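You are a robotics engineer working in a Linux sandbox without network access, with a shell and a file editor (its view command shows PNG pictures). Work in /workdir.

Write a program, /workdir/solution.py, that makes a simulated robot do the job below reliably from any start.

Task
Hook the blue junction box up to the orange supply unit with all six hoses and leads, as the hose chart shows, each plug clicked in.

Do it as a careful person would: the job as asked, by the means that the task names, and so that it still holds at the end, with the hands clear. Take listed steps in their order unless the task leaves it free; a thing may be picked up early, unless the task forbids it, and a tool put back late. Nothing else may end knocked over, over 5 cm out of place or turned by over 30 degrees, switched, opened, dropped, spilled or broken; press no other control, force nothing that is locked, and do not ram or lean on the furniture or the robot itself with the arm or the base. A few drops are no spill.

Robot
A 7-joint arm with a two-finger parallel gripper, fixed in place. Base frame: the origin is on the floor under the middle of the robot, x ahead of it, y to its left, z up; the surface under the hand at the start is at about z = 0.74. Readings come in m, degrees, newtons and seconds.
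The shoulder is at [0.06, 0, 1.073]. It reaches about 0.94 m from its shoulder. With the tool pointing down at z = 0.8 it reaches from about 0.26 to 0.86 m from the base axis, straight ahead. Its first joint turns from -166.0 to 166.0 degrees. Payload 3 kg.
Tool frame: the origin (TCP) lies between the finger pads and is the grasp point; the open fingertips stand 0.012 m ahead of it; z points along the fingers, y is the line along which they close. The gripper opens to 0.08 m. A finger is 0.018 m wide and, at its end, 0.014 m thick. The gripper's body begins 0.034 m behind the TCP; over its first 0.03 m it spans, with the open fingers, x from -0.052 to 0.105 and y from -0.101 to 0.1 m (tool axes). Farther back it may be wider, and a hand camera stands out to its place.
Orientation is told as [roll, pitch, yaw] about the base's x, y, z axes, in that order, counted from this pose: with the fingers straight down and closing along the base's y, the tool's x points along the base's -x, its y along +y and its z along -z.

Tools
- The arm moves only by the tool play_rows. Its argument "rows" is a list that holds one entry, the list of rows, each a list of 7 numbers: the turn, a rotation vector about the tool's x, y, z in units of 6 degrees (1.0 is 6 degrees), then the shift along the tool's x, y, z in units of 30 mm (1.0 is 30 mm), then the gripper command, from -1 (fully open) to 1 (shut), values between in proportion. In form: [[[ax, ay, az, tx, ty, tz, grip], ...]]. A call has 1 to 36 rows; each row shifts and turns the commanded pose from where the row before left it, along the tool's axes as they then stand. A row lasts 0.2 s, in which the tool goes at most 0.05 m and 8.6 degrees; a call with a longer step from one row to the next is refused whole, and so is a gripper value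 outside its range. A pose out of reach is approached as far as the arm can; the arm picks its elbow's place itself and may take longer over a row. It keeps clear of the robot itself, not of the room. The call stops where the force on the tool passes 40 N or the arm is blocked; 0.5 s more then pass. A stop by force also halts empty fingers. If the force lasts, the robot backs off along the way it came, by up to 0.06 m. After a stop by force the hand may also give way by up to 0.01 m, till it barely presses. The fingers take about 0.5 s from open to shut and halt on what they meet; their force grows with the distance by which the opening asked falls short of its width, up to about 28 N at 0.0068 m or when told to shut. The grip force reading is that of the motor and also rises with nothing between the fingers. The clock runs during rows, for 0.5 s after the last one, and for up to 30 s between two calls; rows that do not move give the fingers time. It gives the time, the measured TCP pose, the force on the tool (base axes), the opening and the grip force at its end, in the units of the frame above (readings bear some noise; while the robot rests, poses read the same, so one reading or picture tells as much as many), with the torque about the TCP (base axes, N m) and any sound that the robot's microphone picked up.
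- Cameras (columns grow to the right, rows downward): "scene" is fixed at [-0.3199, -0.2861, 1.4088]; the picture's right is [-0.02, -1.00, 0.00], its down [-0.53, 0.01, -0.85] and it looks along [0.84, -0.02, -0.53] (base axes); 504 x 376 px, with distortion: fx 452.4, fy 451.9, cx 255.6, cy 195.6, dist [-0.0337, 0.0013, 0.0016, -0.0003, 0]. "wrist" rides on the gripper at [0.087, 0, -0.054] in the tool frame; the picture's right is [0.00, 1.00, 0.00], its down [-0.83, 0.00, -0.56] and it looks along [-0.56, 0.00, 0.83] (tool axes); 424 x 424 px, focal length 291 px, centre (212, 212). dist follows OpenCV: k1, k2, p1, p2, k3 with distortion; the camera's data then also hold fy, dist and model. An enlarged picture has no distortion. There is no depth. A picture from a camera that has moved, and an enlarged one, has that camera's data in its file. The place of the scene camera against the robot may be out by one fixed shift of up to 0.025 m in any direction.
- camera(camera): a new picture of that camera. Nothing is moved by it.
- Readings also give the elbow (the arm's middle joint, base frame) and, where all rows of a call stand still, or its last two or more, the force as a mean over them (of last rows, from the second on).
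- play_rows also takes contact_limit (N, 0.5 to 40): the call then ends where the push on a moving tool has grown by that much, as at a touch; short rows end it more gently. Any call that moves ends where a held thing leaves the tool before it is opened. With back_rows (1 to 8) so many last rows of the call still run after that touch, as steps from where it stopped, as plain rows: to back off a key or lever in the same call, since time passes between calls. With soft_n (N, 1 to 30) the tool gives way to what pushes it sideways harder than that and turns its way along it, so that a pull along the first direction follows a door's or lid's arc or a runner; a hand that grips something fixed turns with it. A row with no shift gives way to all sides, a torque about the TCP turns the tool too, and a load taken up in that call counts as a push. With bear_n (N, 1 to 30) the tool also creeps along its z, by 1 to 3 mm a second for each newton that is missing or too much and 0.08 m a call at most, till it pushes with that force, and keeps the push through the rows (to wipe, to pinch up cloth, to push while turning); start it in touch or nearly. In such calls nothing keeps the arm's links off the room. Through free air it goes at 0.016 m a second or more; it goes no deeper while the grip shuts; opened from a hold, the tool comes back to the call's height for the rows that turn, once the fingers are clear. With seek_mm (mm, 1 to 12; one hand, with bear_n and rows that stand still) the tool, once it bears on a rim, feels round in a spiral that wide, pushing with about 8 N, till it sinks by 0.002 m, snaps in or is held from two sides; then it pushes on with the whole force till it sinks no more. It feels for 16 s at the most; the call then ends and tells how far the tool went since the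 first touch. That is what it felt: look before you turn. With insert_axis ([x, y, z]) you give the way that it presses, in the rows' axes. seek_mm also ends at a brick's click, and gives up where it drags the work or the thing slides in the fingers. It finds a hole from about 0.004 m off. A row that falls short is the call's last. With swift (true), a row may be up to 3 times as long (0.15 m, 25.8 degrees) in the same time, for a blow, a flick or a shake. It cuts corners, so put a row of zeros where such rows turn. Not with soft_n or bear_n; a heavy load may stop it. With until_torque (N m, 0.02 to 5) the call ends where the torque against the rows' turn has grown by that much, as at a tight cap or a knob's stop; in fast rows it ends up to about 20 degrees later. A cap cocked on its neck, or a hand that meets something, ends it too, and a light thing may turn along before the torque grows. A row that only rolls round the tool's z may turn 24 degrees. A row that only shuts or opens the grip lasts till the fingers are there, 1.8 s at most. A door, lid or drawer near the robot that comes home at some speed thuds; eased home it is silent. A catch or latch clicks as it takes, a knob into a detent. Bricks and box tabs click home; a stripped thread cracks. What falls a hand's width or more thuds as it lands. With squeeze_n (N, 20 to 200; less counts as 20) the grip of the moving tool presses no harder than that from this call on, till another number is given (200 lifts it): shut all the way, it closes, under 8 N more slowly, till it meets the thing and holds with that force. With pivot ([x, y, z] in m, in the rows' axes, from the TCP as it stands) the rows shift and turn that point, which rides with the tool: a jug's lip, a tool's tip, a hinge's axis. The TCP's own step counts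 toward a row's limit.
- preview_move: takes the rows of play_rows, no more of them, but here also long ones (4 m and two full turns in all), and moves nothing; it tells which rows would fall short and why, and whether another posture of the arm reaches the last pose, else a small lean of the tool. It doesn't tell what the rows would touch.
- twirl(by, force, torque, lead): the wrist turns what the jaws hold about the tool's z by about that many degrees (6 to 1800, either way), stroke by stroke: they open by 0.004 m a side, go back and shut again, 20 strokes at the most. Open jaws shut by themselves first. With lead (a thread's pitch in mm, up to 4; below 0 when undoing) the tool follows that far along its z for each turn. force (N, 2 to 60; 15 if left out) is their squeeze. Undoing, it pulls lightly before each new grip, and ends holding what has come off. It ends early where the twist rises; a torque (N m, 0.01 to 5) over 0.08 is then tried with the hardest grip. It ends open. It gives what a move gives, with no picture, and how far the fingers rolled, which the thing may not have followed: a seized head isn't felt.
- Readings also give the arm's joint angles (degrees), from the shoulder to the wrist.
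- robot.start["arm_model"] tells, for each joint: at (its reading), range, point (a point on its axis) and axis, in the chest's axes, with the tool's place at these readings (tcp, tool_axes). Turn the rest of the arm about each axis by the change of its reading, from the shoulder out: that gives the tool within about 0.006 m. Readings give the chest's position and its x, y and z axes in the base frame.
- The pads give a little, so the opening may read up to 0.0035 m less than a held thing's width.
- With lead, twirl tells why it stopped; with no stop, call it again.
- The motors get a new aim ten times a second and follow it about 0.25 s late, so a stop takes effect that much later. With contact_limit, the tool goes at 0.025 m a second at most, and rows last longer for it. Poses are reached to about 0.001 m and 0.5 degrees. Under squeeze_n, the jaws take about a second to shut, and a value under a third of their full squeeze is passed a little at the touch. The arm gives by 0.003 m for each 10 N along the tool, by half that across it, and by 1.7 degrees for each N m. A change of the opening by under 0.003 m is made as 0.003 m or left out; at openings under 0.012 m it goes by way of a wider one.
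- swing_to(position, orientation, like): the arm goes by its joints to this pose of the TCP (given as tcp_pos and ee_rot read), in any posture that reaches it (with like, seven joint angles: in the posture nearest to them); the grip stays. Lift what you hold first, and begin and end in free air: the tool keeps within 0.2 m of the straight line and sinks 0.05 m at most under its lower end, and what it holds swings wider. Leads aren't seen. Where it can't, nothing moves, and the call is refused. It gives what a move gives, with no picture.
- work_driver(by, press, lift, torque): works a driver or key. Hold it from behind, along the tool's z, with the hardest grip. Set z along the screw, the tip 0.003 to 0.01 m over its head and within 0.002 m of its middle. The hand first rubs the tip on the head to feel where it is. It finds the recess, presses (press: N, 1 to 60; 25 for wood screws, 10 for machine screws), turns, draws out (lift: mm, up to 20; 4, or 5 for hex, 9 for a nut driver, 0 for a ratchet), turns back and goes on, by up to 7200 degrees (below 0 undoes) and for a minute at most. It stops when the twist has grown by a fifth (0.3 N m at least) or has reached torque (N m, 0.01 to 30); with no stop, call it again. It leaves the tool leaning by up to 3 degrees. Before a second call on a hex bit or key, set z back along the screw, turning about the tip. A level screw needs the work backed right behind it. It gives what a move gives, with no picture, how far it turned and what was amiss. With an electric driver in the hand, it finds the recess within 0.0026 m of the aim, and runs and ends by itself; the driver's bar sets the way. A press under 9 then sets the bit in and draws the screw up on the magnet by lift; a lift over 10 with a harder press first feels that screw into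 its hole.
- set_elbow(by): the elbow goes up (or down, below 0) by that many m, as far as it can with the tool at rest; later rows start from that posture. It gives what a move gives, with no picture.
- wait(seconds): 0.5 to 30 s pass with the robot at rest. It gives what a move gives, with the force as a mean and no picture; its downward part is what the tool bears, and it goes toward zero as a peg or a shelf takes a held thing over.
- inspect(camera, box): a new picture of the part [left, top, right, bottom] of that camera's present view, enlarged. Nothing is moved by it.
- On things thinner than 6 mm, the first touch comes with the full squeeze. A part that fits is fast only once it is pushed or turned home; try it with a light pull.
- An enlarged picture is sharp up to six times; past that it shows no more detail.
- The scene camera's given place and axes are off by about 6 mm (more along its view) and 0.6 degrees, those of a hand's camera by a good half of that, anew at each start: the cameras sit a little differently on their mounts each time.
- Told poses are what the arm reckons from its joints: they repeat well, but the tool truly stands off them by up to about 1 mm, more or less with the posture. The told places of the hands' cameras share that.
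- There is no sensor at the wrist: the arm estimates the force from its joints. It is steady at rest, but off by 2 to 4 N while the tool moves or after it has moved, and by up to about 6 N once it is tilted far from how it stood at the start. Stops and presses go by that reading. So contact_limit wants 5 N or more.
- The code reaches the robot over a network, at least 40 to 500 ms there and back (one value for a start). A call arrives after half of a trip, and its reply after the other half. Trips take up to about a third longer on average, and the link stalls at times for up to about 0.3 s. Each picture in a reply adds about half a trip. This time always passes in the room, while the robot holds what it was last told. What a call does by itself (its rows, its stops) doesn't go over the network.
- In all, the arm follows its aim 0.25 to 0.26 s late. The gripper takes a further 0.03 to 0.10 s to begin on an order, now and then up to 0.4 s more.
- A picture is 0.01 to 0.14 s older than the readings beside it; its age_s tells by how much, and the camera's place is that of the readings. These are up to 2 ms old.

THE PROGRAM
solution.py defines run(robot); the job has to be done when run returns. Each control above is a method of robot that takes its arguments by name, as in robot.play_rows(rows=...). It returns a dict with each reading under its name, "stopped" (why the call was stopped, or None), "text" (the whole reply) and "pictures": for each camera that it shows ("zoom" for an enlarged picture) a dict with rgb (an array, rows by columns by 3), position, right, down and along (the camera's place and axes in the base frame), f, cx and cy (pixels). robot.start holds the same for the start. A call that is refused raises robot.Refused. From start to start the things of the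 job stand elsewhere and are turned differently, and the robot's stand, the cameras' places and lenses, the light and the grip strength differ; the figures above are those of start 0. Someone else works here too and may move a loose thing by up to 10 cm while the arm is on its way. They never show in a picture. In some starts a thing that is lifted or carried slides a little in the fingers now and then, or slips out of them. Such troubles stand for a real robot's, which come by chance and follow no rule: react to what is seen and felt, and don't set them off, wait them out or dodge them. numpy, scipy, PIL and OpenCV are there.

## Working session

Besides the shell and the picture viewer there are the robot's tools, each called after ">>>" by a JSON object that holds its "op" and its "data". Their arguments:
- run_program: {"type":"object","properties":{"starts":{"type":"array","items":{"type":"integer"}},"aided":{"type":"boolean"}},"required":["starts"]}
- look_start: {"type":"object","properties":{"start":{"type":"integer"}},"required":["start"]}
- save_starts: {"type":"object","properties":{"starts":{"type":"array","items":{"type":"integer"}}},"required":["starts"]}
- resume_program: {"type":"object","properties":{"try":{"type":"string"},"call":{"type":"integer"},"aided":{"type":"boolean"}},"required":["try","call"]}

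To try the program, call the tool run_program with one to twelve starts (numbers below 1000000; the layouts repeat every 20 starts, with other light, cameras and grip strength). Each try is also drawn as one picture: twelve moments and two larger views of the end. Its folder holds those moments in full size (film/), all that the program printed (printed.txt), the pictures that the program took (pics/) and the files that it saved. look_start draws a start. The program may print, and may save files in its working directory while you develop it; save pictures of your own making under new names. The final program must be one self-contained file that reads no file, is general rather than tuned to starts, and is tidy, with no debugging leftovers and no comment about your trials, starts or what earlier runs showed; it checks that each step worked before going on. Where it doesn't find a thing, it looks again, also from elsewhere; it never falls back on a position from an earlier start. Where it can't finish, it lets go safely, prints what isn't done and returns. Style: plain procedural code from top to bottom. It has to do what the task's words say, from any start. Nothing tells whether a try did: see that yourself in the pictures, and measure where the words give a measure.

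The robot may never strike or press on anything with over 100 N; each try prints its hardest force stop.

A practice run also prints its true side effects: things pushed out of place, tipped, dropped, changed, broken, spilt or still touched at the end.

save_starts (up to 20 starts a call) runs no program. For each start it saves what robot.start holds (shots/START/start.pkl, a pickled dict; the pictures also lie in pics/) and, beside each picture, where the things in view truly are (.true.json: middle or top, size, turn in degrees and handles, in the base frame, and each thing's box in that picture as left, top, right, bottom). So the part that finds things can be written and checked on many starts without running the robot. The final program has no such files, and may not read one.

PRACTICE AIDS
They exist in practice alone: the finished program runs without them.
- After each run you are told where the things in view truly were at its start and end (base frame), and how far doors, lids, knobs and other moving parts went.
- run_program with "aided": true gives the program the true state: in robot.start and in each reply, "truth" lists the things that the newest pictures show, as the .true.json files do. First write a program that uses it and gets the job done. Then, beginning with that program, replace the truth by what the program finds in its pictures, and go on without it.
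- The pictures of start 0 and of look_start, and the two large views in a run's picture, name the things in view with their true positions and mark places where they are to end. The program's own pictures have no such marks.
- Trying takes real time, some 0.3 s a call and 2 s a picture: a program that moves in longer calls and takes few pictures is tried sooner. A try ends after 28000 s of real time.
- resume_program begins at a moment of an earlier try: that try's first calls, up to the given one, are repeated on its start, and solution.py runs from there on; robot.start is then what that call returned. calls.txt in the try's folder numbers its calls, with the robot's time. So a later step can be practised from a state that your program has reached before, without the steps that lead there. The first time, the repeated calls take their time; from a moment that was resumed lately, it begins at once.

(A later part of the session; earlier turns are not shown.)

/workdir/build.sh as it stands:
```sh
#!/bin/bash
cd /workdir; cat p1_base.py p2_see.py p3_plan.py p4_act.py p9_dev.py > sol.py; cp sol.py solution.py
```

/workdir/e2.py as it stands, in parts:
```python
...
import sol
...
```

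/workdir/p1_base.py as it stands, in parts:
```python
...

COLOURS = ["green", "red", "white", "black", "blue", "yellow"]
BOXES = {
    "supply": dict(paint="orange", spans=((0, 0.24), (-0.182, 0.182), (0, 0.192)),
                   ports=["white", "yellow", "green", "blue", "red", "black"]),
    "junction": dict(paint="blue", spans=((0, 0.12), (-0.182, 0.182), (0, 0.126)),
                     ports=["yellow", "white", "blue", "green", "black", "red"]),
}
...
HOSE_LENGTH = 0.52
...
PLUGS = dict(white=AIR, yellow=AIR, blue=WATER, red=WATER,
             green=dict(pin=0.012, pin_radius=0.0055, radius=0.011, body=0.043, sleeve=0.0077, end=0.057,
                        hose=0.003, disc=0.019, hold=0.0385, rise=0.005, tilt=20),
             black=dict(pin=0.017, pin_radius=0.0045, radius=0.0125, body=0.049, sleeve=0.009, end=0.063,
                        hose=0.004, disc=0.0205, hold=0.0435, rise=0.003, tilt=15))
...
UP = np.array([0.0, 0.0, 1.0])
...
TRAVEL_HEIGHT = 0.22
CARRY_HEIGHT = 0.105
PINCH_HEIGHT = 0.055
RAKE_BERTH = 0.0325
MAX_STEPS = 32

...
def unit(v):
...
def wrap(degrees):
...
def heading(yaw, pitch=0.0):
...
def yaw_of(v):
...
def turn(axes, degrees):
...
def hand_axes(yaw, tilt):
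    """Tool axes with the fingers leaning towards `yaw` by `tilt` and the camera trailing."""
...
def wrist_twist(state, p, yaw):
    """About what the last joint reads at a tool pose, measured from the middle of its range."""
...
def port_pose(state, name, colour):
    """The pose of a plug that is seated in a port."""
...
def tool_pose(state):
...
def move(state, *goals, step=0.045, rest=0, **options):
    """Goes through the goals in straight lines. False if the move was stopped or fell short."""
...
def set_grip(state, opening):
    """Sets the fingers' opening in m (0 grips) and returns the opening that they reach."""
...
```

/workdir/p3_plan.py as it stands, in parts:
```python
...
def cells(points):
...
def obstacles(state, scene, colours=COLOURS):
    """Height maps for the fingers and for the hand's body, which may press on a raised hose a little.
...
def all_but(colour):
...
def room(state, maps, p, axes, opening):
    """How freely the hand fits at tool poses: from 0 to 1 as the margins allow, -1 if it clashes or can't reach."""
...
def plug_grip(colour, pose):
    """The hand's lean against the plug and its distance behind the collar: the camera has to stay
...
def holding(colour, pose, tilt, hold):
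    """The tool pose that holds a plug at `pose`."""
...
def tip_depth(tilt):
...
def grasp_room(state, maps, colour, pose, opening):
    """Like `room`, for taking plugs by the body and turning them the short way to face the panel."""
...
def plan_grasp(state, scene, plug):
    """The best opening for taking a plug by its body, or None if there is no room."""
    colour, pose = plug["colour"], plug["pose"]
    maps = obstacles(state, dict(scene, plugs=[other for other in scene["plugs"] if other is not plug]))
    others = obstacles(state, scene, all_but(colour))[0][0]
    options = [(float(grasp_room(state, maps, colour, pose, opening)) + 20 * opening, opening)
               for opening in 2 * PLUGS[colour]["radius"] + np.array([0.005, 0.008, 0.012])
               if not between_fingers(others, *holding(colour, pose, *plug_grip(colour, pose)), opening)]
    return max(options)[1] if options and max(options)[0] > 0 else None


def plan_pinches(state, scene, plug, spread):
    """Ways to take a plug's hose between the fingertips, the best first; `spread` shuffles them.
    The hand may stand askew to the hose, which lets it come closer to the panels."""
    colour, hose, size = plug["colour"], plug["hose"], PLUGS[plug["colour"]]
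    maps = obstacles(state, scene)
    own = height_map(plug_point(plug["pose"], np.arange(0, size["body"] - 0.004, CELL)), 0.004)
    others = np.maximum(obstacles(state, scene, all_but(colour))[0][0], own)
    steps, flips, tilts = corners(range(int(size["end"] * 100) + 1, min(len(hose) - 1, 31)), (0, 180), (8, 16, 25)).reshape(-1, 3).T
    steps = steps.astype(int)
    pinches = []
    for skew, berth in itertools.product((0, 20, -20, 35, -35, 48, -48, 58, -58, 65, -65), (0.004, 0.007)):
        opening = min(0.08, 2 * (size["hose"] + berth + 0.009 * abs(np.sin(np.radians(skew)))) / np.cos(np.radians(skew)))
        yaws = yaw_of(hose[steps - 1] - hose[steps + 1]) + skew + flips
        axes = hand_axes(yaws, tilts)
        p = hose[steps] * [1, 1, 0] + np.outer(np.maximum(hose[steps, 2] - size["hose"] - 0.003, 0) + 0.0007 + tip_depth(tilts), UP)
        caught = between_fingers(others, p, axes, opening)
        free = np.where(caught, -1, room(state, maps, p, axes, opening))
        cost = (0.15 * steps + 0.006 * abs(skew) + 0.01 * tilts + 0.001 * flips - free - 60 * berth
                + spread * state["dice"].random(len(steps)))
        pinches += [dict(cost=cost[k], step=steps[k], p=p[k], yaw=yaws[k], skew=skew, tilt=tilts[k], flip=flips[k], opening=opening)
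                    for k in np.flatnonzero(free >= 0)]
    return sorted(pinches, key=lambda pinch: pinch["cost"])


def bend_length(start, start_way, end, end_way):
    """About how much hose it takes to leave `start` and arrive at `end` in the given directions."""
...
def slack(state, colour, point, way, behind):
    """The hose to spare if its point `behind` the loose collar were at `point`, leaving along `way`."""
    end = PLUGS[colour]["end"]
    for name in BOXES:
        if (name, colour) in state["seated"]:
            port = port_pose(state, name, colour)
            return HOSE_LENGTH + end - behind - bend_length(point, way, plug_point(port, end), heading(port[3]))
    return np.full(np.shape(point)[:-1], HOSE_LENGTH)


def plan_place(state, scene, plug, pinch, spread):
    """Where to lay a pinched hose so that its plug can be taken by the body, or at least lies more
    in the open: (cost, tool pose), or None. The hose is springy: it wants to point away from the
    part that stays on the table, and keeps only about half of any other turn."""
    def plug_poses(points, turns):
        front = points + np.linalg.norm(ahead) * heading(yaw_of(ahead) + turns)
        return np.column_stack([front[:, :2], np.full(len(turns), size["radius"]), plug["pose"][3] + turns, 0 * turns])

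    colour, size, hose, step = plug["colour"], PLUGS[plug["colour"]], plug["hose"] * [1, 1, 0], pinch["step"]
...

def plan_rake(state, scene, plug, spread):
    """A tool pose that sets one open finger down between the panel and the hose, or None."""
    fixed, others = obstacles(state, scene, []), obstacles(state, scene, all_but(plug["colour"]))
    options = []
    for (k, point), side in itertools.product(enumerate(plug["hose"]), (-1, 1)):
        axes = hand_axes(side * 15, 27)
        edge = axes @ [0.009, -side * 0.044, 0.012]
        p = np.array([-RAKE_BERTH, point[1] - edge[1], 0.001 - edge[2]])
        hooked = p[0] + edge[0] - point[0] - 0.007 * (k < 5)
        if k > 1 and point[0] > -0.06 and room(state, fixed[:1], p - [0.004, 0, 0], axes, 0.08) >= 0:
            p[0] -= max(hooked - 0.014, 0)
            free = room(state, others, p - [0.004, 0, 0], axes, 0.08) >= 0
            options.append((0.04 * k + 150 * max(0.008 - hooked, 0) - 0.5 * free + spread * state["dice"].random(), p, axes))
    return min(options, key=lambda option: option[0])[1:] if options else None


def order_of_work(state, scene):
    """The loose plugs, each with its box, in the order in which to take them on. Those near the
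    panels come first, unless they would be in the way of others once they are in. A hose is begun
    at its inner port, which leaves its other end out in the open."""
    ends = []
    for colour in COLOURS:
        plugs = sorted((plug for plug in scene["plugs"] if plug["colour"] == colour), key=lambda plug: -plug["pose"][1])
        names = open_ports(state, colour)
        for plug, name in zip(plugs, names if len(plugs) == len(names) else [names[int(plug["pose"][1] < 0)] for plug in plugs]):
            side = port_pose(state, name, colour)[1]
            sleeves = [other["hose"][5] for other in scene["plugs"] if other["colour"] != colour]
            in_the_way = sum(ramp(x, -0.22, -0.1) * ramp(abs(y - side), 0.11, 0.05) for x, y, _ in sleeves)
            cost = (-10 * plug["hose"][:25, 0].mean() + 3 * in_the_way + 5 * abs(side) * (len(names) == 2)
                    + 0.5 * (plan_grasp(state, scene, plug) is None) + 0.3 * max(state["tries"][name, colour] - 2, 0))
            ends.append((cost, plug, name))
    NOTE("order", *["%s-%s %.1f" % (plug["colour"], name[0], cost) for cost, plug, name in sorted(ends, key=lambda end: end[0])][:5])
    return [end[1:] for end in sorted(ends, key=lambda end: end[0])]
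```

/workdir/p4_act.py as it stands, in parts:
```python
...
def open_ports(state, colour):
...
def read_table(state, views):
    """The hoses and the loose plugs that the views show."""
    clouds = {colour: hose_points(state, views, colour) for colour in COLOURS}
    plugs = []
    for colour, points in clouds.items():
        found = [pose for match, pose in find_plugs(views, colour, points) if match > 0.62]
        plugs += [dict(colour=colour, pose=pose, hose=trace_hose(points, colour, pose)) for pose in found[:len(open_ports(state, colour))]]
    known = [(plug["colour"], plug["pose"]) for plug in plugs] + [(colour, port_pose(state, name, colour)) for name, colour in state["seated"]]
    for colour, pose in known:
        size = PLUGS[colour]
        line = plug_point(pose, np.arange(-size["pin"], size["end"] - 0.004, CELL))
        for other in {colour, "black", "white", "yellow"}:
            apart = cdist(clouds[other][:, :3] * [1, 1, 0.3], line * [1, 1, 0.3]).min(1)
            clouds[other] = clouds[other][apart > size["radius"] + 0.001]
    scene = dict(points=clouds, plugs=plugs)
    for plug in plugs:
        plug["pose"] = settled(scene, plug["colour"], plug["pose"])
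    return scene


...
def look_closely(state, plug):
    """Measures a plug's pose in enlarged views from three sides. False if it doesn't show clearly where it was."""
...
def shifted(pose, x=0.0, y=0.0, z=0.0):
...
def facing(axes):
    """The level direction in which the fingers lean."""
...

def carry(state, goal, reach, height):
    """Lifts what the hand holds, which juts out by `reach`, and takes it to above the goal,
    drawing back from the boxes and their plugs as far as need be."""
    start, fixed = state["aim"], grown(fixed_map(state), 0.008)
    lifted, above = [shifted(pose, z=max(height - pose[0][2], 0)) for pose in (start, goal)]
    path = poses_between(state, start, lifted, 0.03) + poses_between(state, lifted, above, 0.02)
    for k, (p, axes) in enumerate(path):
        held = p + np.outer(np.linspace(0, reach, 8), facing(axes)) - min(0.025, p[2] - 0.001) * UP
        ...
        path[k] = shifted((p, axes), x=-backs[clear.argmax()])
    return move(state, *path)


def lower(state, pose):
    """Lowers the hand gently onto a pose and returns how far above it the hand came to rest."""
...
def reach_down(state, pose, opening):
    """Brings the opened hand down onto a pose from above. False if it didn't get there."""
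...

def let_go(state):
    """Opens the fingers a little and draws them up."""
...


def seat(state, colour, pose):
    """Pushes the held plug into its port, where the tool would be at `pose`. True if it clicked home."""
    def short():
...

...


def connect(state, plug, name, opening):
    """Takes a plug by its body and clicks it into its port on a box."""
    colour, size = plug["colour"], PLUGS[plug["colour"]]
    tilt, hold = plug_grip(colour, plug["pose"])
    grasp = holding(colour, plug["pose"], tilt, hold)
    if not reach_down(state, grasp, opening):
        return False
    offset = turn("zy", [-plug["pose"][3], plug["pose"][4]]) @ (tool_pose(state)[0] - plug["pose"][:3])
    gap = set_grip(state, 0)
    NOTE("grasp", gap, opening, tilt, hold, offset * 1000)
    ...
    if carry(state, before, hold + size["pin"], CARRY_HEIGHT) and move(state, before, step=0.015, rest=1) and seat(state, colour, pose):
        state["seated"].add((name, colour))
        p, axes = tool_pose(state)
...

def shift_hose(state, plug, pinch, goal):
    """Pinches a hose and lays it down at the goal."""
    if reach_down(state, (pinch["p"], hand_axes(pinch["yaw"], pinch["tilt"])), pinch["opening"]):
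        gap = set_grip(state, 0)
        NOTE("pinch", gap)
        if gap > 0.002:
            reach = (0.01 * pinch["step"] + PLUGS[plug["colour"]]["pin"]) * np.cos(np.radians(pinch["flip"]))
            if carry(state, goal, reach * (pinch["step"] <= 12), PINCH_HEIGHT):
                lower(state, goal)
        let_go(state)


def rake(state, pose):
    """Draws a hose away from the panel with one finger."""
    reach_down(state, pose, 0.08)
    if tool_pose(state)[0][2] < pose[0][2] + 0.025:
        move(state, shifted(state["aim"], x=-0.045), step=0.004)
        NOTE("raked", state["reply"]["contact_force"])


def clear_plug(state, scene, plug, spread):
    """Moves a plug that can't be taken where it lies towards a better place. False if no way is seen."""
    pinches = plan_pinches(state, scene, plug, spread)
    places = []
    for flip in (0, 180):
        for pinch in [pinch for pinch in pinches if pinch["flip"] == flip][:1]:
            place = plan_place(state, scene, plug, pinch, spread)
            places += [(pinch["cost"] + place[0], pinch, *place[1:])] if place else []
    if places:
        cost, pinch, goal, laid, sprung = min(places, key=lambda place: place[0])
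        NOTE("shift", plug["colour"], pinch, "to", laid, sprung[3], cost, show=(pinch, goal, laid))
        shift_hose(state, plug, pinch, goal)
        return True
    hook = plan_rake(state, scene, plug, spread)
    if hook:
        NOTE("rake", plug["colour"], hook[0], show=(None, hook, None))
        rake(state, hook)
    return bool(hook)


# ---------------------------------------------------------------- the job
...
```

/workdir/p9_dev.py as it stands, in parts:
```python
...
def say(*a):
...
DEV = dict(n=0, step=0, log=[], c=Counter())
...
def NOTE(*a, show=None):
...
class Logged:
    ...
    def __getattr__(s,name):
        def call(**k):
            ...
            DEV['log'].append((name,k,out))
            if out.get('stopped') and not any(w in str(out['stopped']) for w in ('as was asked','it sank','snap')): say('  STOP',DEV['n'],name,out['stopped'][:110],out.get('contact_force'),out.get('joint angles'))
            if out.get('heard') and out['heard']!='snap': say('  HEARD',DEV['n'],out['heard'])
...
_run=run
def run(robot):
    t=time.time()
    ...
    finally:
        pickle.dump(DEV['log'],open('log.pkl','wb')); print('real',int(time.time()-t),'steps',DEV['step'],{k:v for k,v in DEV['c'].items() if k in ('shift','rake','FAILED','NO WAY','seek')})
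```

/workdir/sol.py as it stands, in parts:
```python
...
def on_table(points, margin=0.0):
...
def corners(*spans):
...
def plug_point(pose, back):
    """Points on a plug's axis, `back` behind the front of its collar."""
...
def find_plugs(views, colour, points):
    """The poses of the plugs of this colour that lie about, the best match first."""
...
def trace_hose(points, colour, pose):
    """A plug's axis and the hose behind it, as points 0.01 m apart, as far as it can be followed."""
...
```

```bash
cd /workdir && mkdir -p old/v3 && cp p?_*.py old/v3/ && python3 - <<'E'
import re
s=open('p1_base.py').read()
s=s.replace('''COLOURS = ["green", "red", "white", "black", "blue", "yellow"]
''','''COLOURS = ["green", "red", "white", "black", "blue", "yellow"]
# Hoses with a wide span hang close to the panels, so they go in before those that sag further out.
TIGHT = ["green", "red", "white"]
RANK = dict(green=0, red=0, white=0, black=3, yellow=4, blue=5)
''')
s=s.replace('''PINCH_HEIGHT = 0.055
''','''PINCH_HEIGHT = 0.09
''').replace('MAX_STEPS = 32','MAX_STEPS = 34')
open('p1_base.py','w').write(s)

s=open('p3_plan.py').read()
s=s.replace('''def plan_pinches(state, scene, plug, spread):
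    """Ways to take a plug's hose between the fingertips, the best first; `spread` shuffles them.
    The hand may stand askew to the hose, which lets it come closer to the panels."""''','''def plan_pinches(state, scene, plug, first, last, spread):
    """Ways to take a plug's hose between the fingertips, from `first` to `last` cm behind the collar and the
    best first; `spread` shuffles them. The hand may stand askew to the hose, to come closer to the panels."""''')
s=s.replace('''corners(range(int(size["end"] * 100) + 1, min(len(hose) - 1, 31)), (0, 180), (8, 16, 25)).reshape(-1, 3).T
    steps = steps.astype(int)
    pinches = []
''','''corners(range(first, min(len(hose) - 1, last + 1)), (0, 180), (8, 16, 25)).reshape(-1, 3).T
    steps = steps.astype(int)
    pinches = []
''')
s=s.replace("cost = (0.15 * steps +","cost = (0.15 * (steps - first) +")
a=s.index('def plan_place'); b=s.index('def plan_rake'); c=s.index('def order_of_work')
place='''def cramped(state, colours, poses, margin):
    """How far plugs would have to move out to lie a margin clear of the arcs in which these hoses hang."""
    points = poses[..., None, :3] - np.array([[0.02], [0.06]]) * heading(poses[..., None, 3])
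    depth = 0.06
    for colour in colours:
        left, right = (port_pose(state, name, colour)[1] for name in BOXES)
        aside = np.clip((2 * abs(points[..., 1] - (left + right) / 2) - 2 * margin) / (left - right), 0, 1)
        depth = np.maximum(depth, 0.055 + 0.76 * (HOSE_LENGTH + 0.012 - left + right) * (1 - aside ** 2.5) ** 0.4)
    return np.maximum(points[..., 0] + depth + margin, 0).max(-1)


def covered(state, scene, plug):
    """From 0 to 1: how near to a plug another loose hose lies across its own."""
    hose = plug["hose"][:30]
    others = np.concatenate([scene["points"][colour] for colour in all_but(plug["colour"])
                             if open_ports(state, colour)] + [np.zeros((0, 4))])
    over = (cdist(hose[:, :2], others[:, :2]) < 0.006) & (others[:, 2] > hose[:, 2:] + 0.003)
    return np.max((over.sum(1) >= 3) * np.linspace(1, 0.3, 30)[:len(hose)])


def plan_place(state, scene, plug, pinch, arcs, spread):
    """Where to lay a pinched hose so that its plug can be taken by the body and lies clear of the arcs
    of some hoses: (cost, tool pose), or None. The hose is springy: it wants to point away from the
    part that stays on the table, and keeps only about half of any other turn."""
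    def plug_poses(points, turns):
        front = points + np.linalg.norm(ahead) * heading(yaw_of(ahead) + turns)
        return np.column_stack([front[:, :2], np.full(len(turns), size["radius"]), plug["pose"][3] + turns, 0 * turns])

    colour, size, hose, step = plug["colour"], PLUGS[plug["colour"]], plug["hose"] * [1, 1, 0], pinch["step"]
    ahead, way = hose[0] - hose[step], pinch["yaw"] - pinch["skew"] - pinch["flip"]
    anchor = hose[min(step + 26, len(hose) - 1)] + 0.01 * max(step + 27 - len(hose), 0) * unit(hose[-1] - hose[-4])
    x, y, twist = corners(np.arange(-0.2, 0.121, 0.006), np.arange(-0.18, 0.181, 0.015), np.arange(-45, 46, 15)).T
    points, distance = hose[step] + np.column_stack([x, y, 0 * x]), np.hypot(x, y)
    swing = 1.3 * wrap(yaw_of(points - anchor) - yaw_of(hose[step] - anchor))
    pushed = np.linalg.norm(hose[step] - anchor) - np.linalg.norm(points - anchor, axis=1)
    laid, sprung = plug_poses(points, swing + twist), plug_poses(points, swing + twist / 2)
    p = points + (tip_depth(pinch["tilt"]) + 0.002) * UP
    axes = hand_axes(way + swing + twist + pinch["flip"], pinch["tilt"])

    maps, fixed = obstacles(state, scene, all_but(colour)), obstacles(state, scene, [])
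    line = laid[:, None, :3] - np.arange(-size["pin"], size["end"] + 0.04, 0.007)[:, None] * heading(laid[:, 3])[:, None]
    under = maps[3][0][cells(line)]
    body = under[:, :int((size["pin"] + size["body"]) / 0.007) + 1].max(1)
    cost = (4 * distance + np.maximum(12 * pushed, -4 * pushed) + 0.0015 * step * abs(twist) + 0.005 * abs(swing)
            + 0.3 * under.any(1) + 0.5 * (under.max(1) > 0.016) + 0.7 * (body > 0) + 2 * (body > 0.016)
            + 80 * cramped(state, arcs, sprung, 0.035) + 15 * cramped(state, arcs, sprung, 0.06)
            + 20 * np.maximum(-0.28 - laid[:, 0], 0) + spread * state["dice"].random(len(x)))
    turned = wrist_twist(state, p, yaw_of(axes[:, :, 1]) - 90) - wrist_twist(state, pinch["p"], pinch["yaw"])
    keep = np.flatnonzero(on_table(line, 0.025).all(1) & (body < 0.1) & (abs(turned) < 150) & (distance > 0.02 + 0.03 * spread)
                          & (slack(state, colour, points, -heading(way + swing + twist), 0.01 * step) > 0))
    keep = keep[room(state, fixed[::3], p[keep], axes[keep], 0.02) > 0.9]
    if not len(keep):
        return None
    for poses in (laid[keep], sprung[keep]):
        poses[:, 2] += 0.004 * (body[keep] > 0)
        free = grasp_room(state, maps, colour, poses, 2 * size["radius"] + 0.006)
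        cost[keep] += 2 - (free >= 0) * (1 + free)
    best = keep[cost[keep].argmin()]
    return cost[best], (p[best], axes[best]), laid[best]


def plan_pull(state, scene, plug, pinch, spread):
    """Where to draw a hose that is pinched far from its plug: (cost, tool pose), or None. Drawing it
    outwards turns the plug's tail from the panel, and drawing it along itself trails the plug after it."""
    hose, step, way = plug["hose"] * [1, 1, 0], pinch["step"], pinch["yaw"] - pinch["skew"] - pinch["flip"]
    outwards = np.clip(-0.22 - hose[step, 0], -0.1, 0.05)
    wanted = [outwards, 0, 0] + (0.09 - 0.6 * abs(outwards) + 0.04 * spread) * unit(hose[step] - hose[0])
    offsets = corners(np.arange(-0.12, 0.061, 0.01), np.arange(-0.12, 0.121, 0.01), (0,))
    points = hose[step] + offsets
    p = points + (tip_depth(pinch["tilt"]) + 0.008) * UP
    axes = hand_axes(np.full(len(p), pinch["yaw"] - pinch["skew"] / 2), pinch["tilt"])
    cost = 20 * np.linalg.norm(offsets - wanted, axis=1) + spread * state["dice"].random(len(p))
    cost -= 0.3 * room(state, obstacles(state, scene, all_but(plug["colour"])), p, axes, 0.02)
    keep = np.flatnonzero(on_table(points, 0.08) & (room(state, obstacles(state, scene, []), p, axes, 0.02) > 0.9)
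                          & (slack(state, plug["colour"], points, -heading(way), 0.01 * step) > 0)
                          & (np.linalg.norm(offsets, axis=1) > 0.025))
    if not len(keep):
        return None
    best = keep[cost[keep].argmin()]
    return cost[best], (p[best], axes[best]), None


'''
rake=s[b:c].replace("- 0.5 * free +","+ 2 * (not free) +").replace('''"""A tool pose that sets one open finger down between the panel and the hose, or None."""''','''"""Where to set one open finger down between the panel and the hose: (cost, tool pose), or None."""''').replace('spread * state["dice"].random(), p, axes))','spread * state["dice"].random(), (p, axes)))').replace("[1:] if options"," if options")
rest='''def plan_clearing(state, scene, plug, arcs):
    """The best way to move a plug towards a better place: (cost, pinch, tool pose), or None. The pinch
    is None for a rake. The more often the plug was tried, the more is left to chance."""
    spread = min(0.3 * state["tries"][plug["end"]], 1.2)
    nearest = int(PLUGS[plug["colour"]]["end"] * 100) + 2
    plans = []
    for first, last in ((nearest, 14), (15, 34)):
        pinches = plan_pinches(state, scene, plug, first, last, spread)
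        for flip in (0, 180):
            for pinch in [pinch for pinch in pinches if pinch["flip"] == flip][:1]:
                place = (plan_place(state, scene, plug, pinch, arcs, spread) if first == nearest
                         else plan_pull(state, scene, plug, pinch, spread))
                if place:
                    cost = 0.1 * (pinch["cost"] + place[0]) if first == nearest else 1 + 0.3 * (pinch["cost"] + place[0])
                    plans.append((cost, pinch, *place[1:]))
    hook = plan_rake(state, scene, plug, spread)
    plans += [(1.6 + 0.5 * hook[0], None, hook[1], None)] if hook else []
    NOTE("plans", *plug["end"], *["%s:%.2f" % (plan[1]["step"] if plan[1] else "rake", plan[0]) for plan in plans])
    return min(plans, key=lambda plan: plan[0] + 2 * max(spread - 0.5, 0) * state["dice"].random(), default=None)


def hanging(state):
    return [colour for colour in COLOURS if not open_ports(state, colour)]


def order_of_hoses(state, scene):
    """The colours that are still to do, in order: a hose that is begun, then those that hang
    close to the panels, and among equals the one that lies nearest or on top."""
    def cost(colour):
        plugs = [plug for plug in scene["plugs"] if plug["colour"] == colour]
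        nearness = max(np.clip(plug["hose"][4, 0] + 0.15, 0, 0.15) for plug in plugs)
        return (10 * len(open_ports(state, colour)) + RANK[colour] - 10 * nearness
                + sum(0.6 * covered(state, scene, plug) + 0.5 * max(state["tries"][plug["end"]] - 4, 0) for plug in plugs))

    return sorted({plug["colour"]: None for plug in scene["plugs"]}, key=cost)


def order_of_ends(state, scene, colour):
    """A hose's loose plugs in order. The first should not leave much hose to bow out against
    the others, nor drag the second in among the hoses that already hang."""
    def cost(plug, other):
        port = port_pose(state, *plug["end"])
        end, hose = PLUGS[colour]["end"], other["hose"]
        spare = HOSE_LENGTH - bend_length(plug_point(other["pose"], end), -heading(other["pose"][3]), plug_point(port, end), heading(port[3]))
        dragged = int(np.clip(-100 * spare, 0, len(hose) - 4))
        then = np.append(hose[dragged], yaw_of(hose[dragged] - hose[dragged + 3]))
        return (3 * max(spare - 0.03, 0) + 20 * cramped(state, hanging(state), then, 0.05) * bool(hanging(state))
                + 0.1 * (plan_grasp(state, scene, plug) is None) + 0.1 * covered(state, scene, plug)
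                + 0.2 * max(state["tries"][plug["end"]] - 2, 0))

    plugs = [plug for plug in scene["plugs"] if plug["colour"] == colour]
    return plugs[::-1] if len(plugs) == 2 and cost(*plugs) > cost(*plugs[::-1]) else plugs
'''
s=s[:a]+place+rake+rest
open('p3_plan.py','w').write(s)

s=open('p4_act.py').read()
s=s.replace('''        found = [pose for match, pose in find_plugs(views, colour, points) if match > 0.62]
        plugs += [dict(colour=colour, pose=pose, hose=trace_hose(points, colour, pose)) for pose in found[:len(open_ports(state, colour))]]
''','''        names = open_ports(state, colour)
        found = [pose for match, pose in find_plugs(views, colour, points) if match > 0.62][:len(names)]
        for k, pose in enumerate(sorted(found, key=lambda pose: -pose[1])):
            name = names[k if len(found) == len(names) else int(pose[1] < 0)]
            plugs.append(dict(colour=colour, end=(name, colour), pose=pose, hose=trace_hose(points, colour, pose)))
''')
s=s.replace('''def carry(state, goal, reach, height):''','''def carry(state, goal, reach, height, **options):''').replace("return move(state, *path)","return move(state, *path, **options)")
a=s.index('def let_go'); b=s.index('def seat')
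s=s[:a]+'''def withdraw(state):
    """Draws the fingers up from among the hoses. If one hangs on them, the hand gives way to it and tries again."""
    for opening in (0.08, 0.02, 0.08):
        p, axes = state["aim"]
        back = p - 0.03 * axes[:, 2]
        if move(state, (back, axes), (np.array([*back[:2], max(back[2], TRAVEL_HEIGHT)]), axes), step=0.02, contact_limit=7):
            return
        pull = unit(state["reply"]["contact_force"] @ state["frame"] * [1, 1, 0] - 0.1 * facing(axes))
        NOTE("HOOKED", state["aim"][0], state["reply"]["contact_force"])
        move(state, shifted(state["aim"], *0.03 * pull[:2], -min(0.04, state["aim"][0][2] / 2)), step=0.01, contact_limit=12)
        set_grip(state, opening)


def let_go(state):
    set_grip(state, min(state["reply"]["finger_gap"] + 0.014, 0.08))
    withdraw(state)


'''+s[b:]
s=s.replace('''def connect(state, plug, name, opening):
    """Takes a plug by its body and clicks it into its port on a box."""
    colour, size = plug["colour"], PLUGS[plug["colour"]]
''','''def connect(state, plug, opening):
    """Takes a plug by its body and clicks it into its port."""
    colour, size = plug["colour"], PLUGS[plug["colour"]]
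''').replace('''    if not reach_down(state, grasp, opening):
        return False
''','''    if not reach_down(state, grasp, opening):
        withdraw(state)
        return False
''').replace('port = port_pose(state, name, colour)\n    for roll','port = port_pose(state, *plug["end"])\n    for roll').replace('state["seated"].add((name, colour))','state["seated"].add(plug["end"])')
a=s.index('def shift_hose')
s=s[:a]+'''def shift_hose(state, plug, pinch, goal):
    """Pinches a hose and lays it down at the goal, or back where it was if it doesn't follow freely."""
    start, size = (pinch["p"], hand_axes(pinch["yaw"], pinch["tilt"])), PLUGS[plug["colour"]]
    if not reach_down(state, start, pinch["opening"]):
        return withdraw(state)
    gap = set_grip(state, 0)
    NOTE("pinch", gap)
    if 0.002 < gap < 2 * size["hose"] + 0.002:
        reach = (0.01 * pinch["step"] + size["pin"]) * np.cos(np.radians(pinch["flip"])) * (pinch["step"] <= 12)
        height = PINCH_HEIGHT if pinch["step"] <= 10 or state["seated"] else 0.06
        if not carry(state, goal, reach, height, contact_limit=10):
            NOTE("SNAG", state["aim"][0], state["reply"]["contact_force"], state["reply"]["stopped"])
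            goal = start
            carry(state, goal, reach, height, contact_limit=20)
        lower(state, goal)
    let_go(state)


def rake(state, pose):
    """Draws a hose away from the panel with one finger."""
    reach_down(state, pose, 0.08)
    if tool_pose(state)[0][2] < pose[0][2] + 0.025:
        move(state, shifted(state["aim"], x=-0.05), step=0.004, contact_limit=15)
        NOTE("raked", state["reply"]["contact_force"])
        move(state, shifted(state["aim"], x=0.005))
    withdraw(state)


def clear_one(state, scene, plugs, arcs, handicap):
    """Moves the one of these plugs that is easiest to move towards a better place. False if no way is seen."""
    plans = [(plan_clearing(state, scene, plug, arcs), plug) for plug in plugs]
    plans = [(plan[0] + handicap(plug), plug, *plan[1:]) for plan, plug in plans if plan]
    if plans:
        cost, plug, pinch, goal, laid = min(plans, key=lambda plan: plan[0])
        state["tries"][plug["end"]] += 1
        state["balked"].discard(plug["end"])
        NOTE("rake" if not pinch else "pull" if laid is None else "shift", plug["colour"], plug["pose"], pinch, "to", goal[0], laid, show=(pinch, goal, laid))
        if pinch:
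            shift_hose(state, plug, pinch, goal)
        else:
            rake(state, goal)
    return bool(plans)


# ---------------------------------------------------------------- the job

def make_way(state, scene, colour):
    """Moves a plug out that would be shut in once this hose hangs. False if there is none to move."""
    def handicap(plug):
        return covered(state, scene, plug) + 3 * plug["hose"][4, 0] + 0.3 * (plug["colour"] == colour) + 0.3 * state["tries"][plug["end"]]

    arcs = TIGHT + [colour] + hanging(state)
    plugs = [plug for plug in scene["plugs"] if state["tries"][plug["end"]] < 4
             and cramped(state, TIGHT if plug["colour"] == colour else arcs, plug["pose"], 0.022) > 0]
    return any(plug["colour"] != colour for plug in plugs) and clear_one(state, scene, plugs, arcs, handicap)


def take_step(state, scene):
    """Connects a plug, or moves one so that a plug can be connected. False if there is no way to do either."""
    for colour in order_of_hoses(state, scene):
        NOTE("hose", colour, *["%s%s:%.1f" % (plug["colour"][:3], plug["end"][0][0], covered(state, scene, plug)) for plug in scene["plugs"] if covered(state, scene, plug)])
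        if make_way(state, scene, colour):
            return True
        for plug in order_of_ends(state, scene, colour):
            if plug["end"] not in state["balked"] and plan_grasp(state, scene, plug):
                NOTE("target", *plug["end"], plug["pose"])
                if not look_closely(state, plug):
                    state["tries"][plug["end"]] += 1
                    if state["tries"][plug["end"]] % 2 == 0:
                        state["balked"].add(plug["end"])
                    return True
                opening = plan_grasp(state, scene, plug)
                if opening:
                    NOTE("connect", colour, show=(None, holding(colour, plug["pose"], *plug_grip(colour, plug["pose"])), None))
                    if not connect(state, plug, opening):
                        NOTE("FAILED")
                        state["balked"].add(plug["end"])
                    return True
            if clear_one(state, scene, [plug], hanging(state), lambda plug: 0):
                return True
            NOTE("NO WAY", *plug["end"])
    return False


'''+s[s.index('def run(robot)'):]
open('p4_act.py','w').write(s)

s=open('p9_dev.py').read()
s=s.replace("('shift','rake','FAILED','NO WAY','seek')","('shift','pull','rake','FAILED','NO WAY','HOOKED','SNAG')")
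s=s.replace("""say('  STOP',DEV['n'],name,out['stopped'][:110],out.get('contact_force'),out.get('joint angles'))""","""say('  STOP',DEV['n'],name,out['stopped'][:80],out.get('contact_force'))""")
open('p9_dev.py','w').write(s)
E
./build.sh && time python3 e2.py 20 2 3 5 27 9 11 12 15 18 && sed -e 's/  */ /g' v/notes.txt | grep -v -e '---' | cut -c1-170
```

```text
 hose red
 plans supply green rake:2.45
 plans junction green rake:2.25
 plans supply red 21:1.15 rake:2.04
 plans junction red 9:0.14 7:0.08 17:0.83 15:0.74 rake:2.20
 shift red [ -0.0916 -0.2522 0.009 261.2252 0. ] cost=-0.622 step=7 p=[-0.0816 -0.1833 0.0141] yaw=32.51 skew=-48 tilt=8 flip=180 opening=0.04988 to [-0.1616 -0.3333 0.01
20 1.6546635627746582 1.9748711585998535 [('gre', False), ('gre', False), ('red', False), ('red', False), ('whi', False)]
 hose red
 plans supply green 14:0.18 9:0.10 23:1.03 17:0.89 rake:1.78
 plans junction green 8:0.08 21:1.00 29:1.45 rake:1.70
 plans supply red rake:1.70
 plans junction red rake:2.16
 plans supply white 7:0.03 7:0.05 15:0.69 16:1.05
 plans junction white 7:-0.02 7:-0.00 15:0.60 15:0.66
 shift white [ -0.1376 -0.2971 0.009 265.1902 0. ] cost=-1.09 step=7 p=[-0.1316 -0.2275 0.0171] yaw=-98.04 skew=0 tilt=8 flip=0 opening=0.02 to [-0.1636 -0.3325 0.0151] [
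2 1.4662680625915527 4.096050262451172 [('gre', False), ('gre', False), ('red', False), ('red', False), ('whi', False)]
 hose white gres:0.4 redj:0.3 blaj:0.6
 plans supply green 10:0.12 34:1.65 16:0.82 rake:2.20
 plans junction green 22:1.09 29:1.52 rake:1.70
 plans supply red 7:-0.04 7:0.02 15:0.60 15:0.65
 plans supply white 34:1.61 rake:1.64
 shift red [-0.1036 0.1954 0.009 82.9867 0. ] cost=-1.01 step=7 p=[-0.1125 0.1261 0.0154] yaw=80.62 skew=0 tilt=16 flip=0 opening=0.02 to [-0.1625 0.1411 0.016 ] [-0.1711
3 1.6429622173309326 2.1946094036102295 [('gre', False), ('gre', False), ('whi', False), ('whi', False), ('blu', False)]
 hose green whij:0.4 blus:0.4
 plans supply green 14:0.18 10:0.08 23:1.09 15:0.98 rake:1.66
 plans junction green 23:1.12 30:1.49 rake:1.76
 plans supply red 8:-0.00 7:0.00 15:0.66 15:0.65
 plans junction red 7:-0.00 7:0.00 16:0.76 15:0.79
 shift red [ -0.111 -0.3314 0.009 270.6584 0. ] cost=-0.97 step=7 p=[-0.1106 -0.2615 0.0142] yaw=-74.05 skew=20 tilt=8 flip=0 opening=0.02784 to [-0.1486 -0.2615 0.0151] 
5 1.7893433570861816 3.0460002422332764 [('gre', False), ('gre', False), ('bla', False)]
 hose green redj:0.3
 plans supply green 7:0.12 7:0.11 16:0.72 15:0.86 rake:2.42
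 plans junction green 10:0.08 8:0.04 17:0.98 rake:1.64
 plans supply red 12:0.14 21:1.07 15:0.99 rake:1.70
 plans junction red 7:0.07 7:0.06 33:1.62 rake:2.36
 shift red [-0.027 0.3723 0.009 80.0478 0. ] cost=0.72 step=12 p=[-0.0449 0.2548 0.0154] yaw=18.43 skew=-65 tilt=25 flip=0 opening=0.08 to [-0.1429 0.2848 0.0167] [ -0.18
27 1.525442123413086 3.1584064960479736 [('gre', False), ('gre', False), ('red', False), ('red', False)]
 hose red grej:0.3
 plans supply green 25:1.20 rake:2.06
 plans junction green 7:-0.03 30:1.48 rake:2.14
 plans supply red 7:0.09 8:0.06 15:0.69 15:0.78 rake:2.50
 plans junction red 21:0.95 28:1.30 rake:1.70
 shift red [-0.087 0.2898 0.009 94.3667 0. ] cost=-0.4983 step=8 p=[-0.0815 0.2103 0.0147] yaw=326.7 skew=58 tilt=16 flip=180 opening=0.06655 to [-0.2215 0.2703 0.016 ] [
9 1.6201364994049072 2.26015043258667 [('gre', False), ('gre', False), ('red', False), ('red', False)]
 hose green bluj:0.4
 plans supply green 10:0.16 23:1.12 16:1.02 rake:1.64
 plans junction green 24:1.17 29:1.55 rake:1.78
 plans supply red 7:0.10 22:1.12 34:1.68 rake:2.96
 plans junction red 8:0.06 8:0.05 16:0.89 15:0.86 rake:3.50
 shift red [ -0.0864 -0.3026 0.009 267.2068 0. ] cost=-0.5583 step=8 p=[-0.0824 -0.2228 0.0147] yaw=35.65 skew=-48 tilt=16 flip=180 opening=0.04988 to [-0.2224 -0.2678 0.
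11 1.541229486465454 2.383013963699341 [('gre', False), ('gre', False), ('red', False), ('red', False), ('whi', False), ('bla', False)]
 hose green
 plans supply green 23:1.04 29:1.45 rake:1.70
 plans junction green 10:0.10 22:1.05 15:1.00 rake:1.64
 plans junction white 7:0.00 7:0.02 15:0.60 15:0.66
 shift white [ -0.1392 -0.2478 0.009 271.4043 0. ] cost=-1.09 step=7 p=[-0.1404 -0.1779 0.0163] yaw=-91.98 skew=0 tilt=8 flip=0 opening=0.02 to [-0.1544 -0.1629 0.0151] [
12 1.5534770488739014 1.987097978591919 [('gre', False), ('gre', False), ('red', False), ('bla', False), ('blu', False)]
 hose red gres:0.3
 plans supply green rake:1.66
 plans junction green 9:0.12 22:1.17 15:1.01 rake:1.64
 plans supply red 26:1.33 25:1.38 rake:1.84
 plans supply black 11:0.04 15:0.58 15:1.50 rake:2.64
 shift black [-0.0333 0.147 0.0125 63.5364 0. ] cost=-0.292 step=11 p=[-0.0863 0.0515 0.0138] yaw=-2.406 skew=-58 tilt=8 flip=0 opening=0.07032 to [-0.1963 0.0665 0.0151]
15 1.6348423957824707 2.0464301109313965 [('gre', False), ('gre', False), ('red', False), ('whi', False), ('bla', False)]
 hose green reds:0.6 redj:0.3 whij:0.6
 plans supply green 23:1.08 29:1.46 rake:1.88
 plans junction green 25:1.16 29:1.55 rake:1.75
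 plans supply red 7:-0.04 7:-0.02 15:0.79 15:0.89
 plans junction red 7:-0.04 7:-0.04 15:0.73 15:0.75
 plans supply white 11:0.07 15:0.90 17:0.92 rake:1.70
 shift white [-0.0256 0.3834 0.009 76.4109 0. ] cost=0.108 step=11 p=[-0.0547 0.2775 0.0141] yaw=12.99 skew=-58 tilt=8 flip=0 opening=0.06655 to [-0.1527 0.2925 0.0151] [
18 1.7085576057434082 3.494694232940674 [('gre', False), ('gre', False), ('red', False), ('whi', False)]
real	0m52.842s
user	0m54.905s
sys	0m0.856s
```

View /workdir/v/m.png

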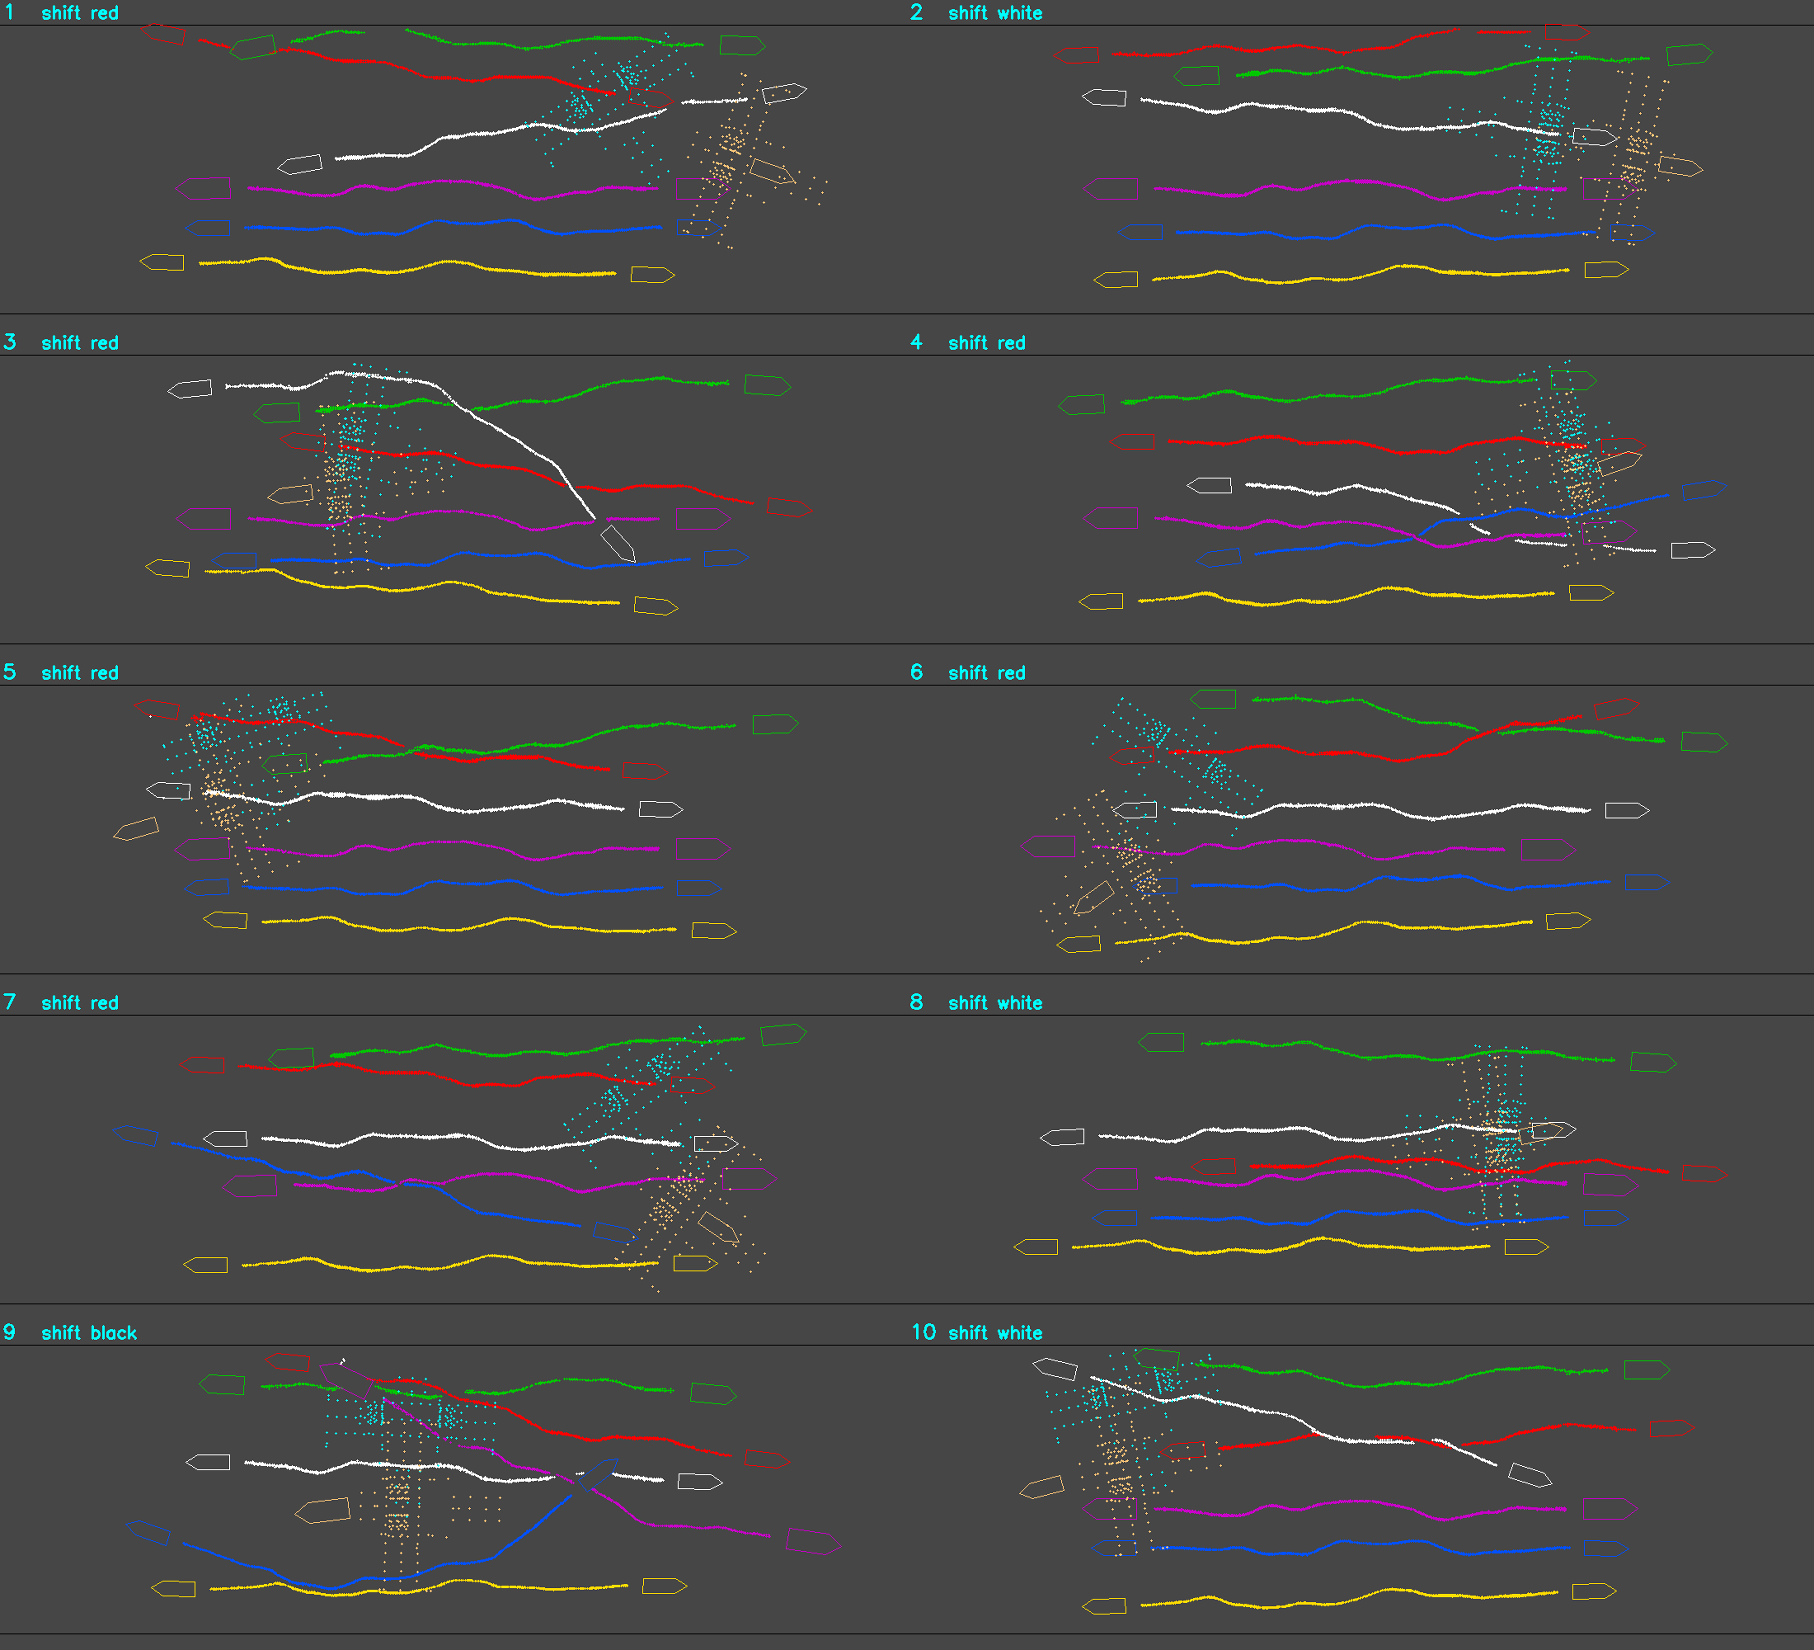

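```bash
cd /workdir && sed -i 's/np.maximum(12 \* pushed, -4 \* pushed)/np.maximum(12 * pushed, -7 * pushed)/' p3_plan.py && ./build.sh && cat > sm.sh <<'E'
#!/bin/bash
# sm.sh NNN : one line of actions per start
for r in $(ls -d runs/$1_* | sort -V); do echo -n "${r#runs/} "; awk '
/^--- step/{n=$3; t=$7; pl=$9; se=$11; if(pl+se<12) printf "(%d?)",12-pl-se}
$1=="connect"{printf " %d:%s",n,toupper(substr($2,1,3))}
$1=="shift"{printf " %d:s-%s",n,substr($2,1,3)}
$1=="pull"{printf " %d:p-%s",n,substr($2,1,3)}
$1=="rake"{printf " %d:r-%s",n,substr($2,1,3)}
$1=="FAILED"||$1=="HOOKED"||$1=="SNAG"||$1=="STOP"||$1=="REFUSED"{printf "!%s",$1}
$1=="HEARD"{printf "!%s",$3}
$1=="NO"{printf "!NOWAY"}
$1=="LOST"||$1=="POPPED"{printf "!%s",$1}
END{printf " => %d seated, %d steps, t=%d\n",se,n,t}' $r/notes.txt; done
E
chmod +x sm.sh
```

```text
(no output)
```

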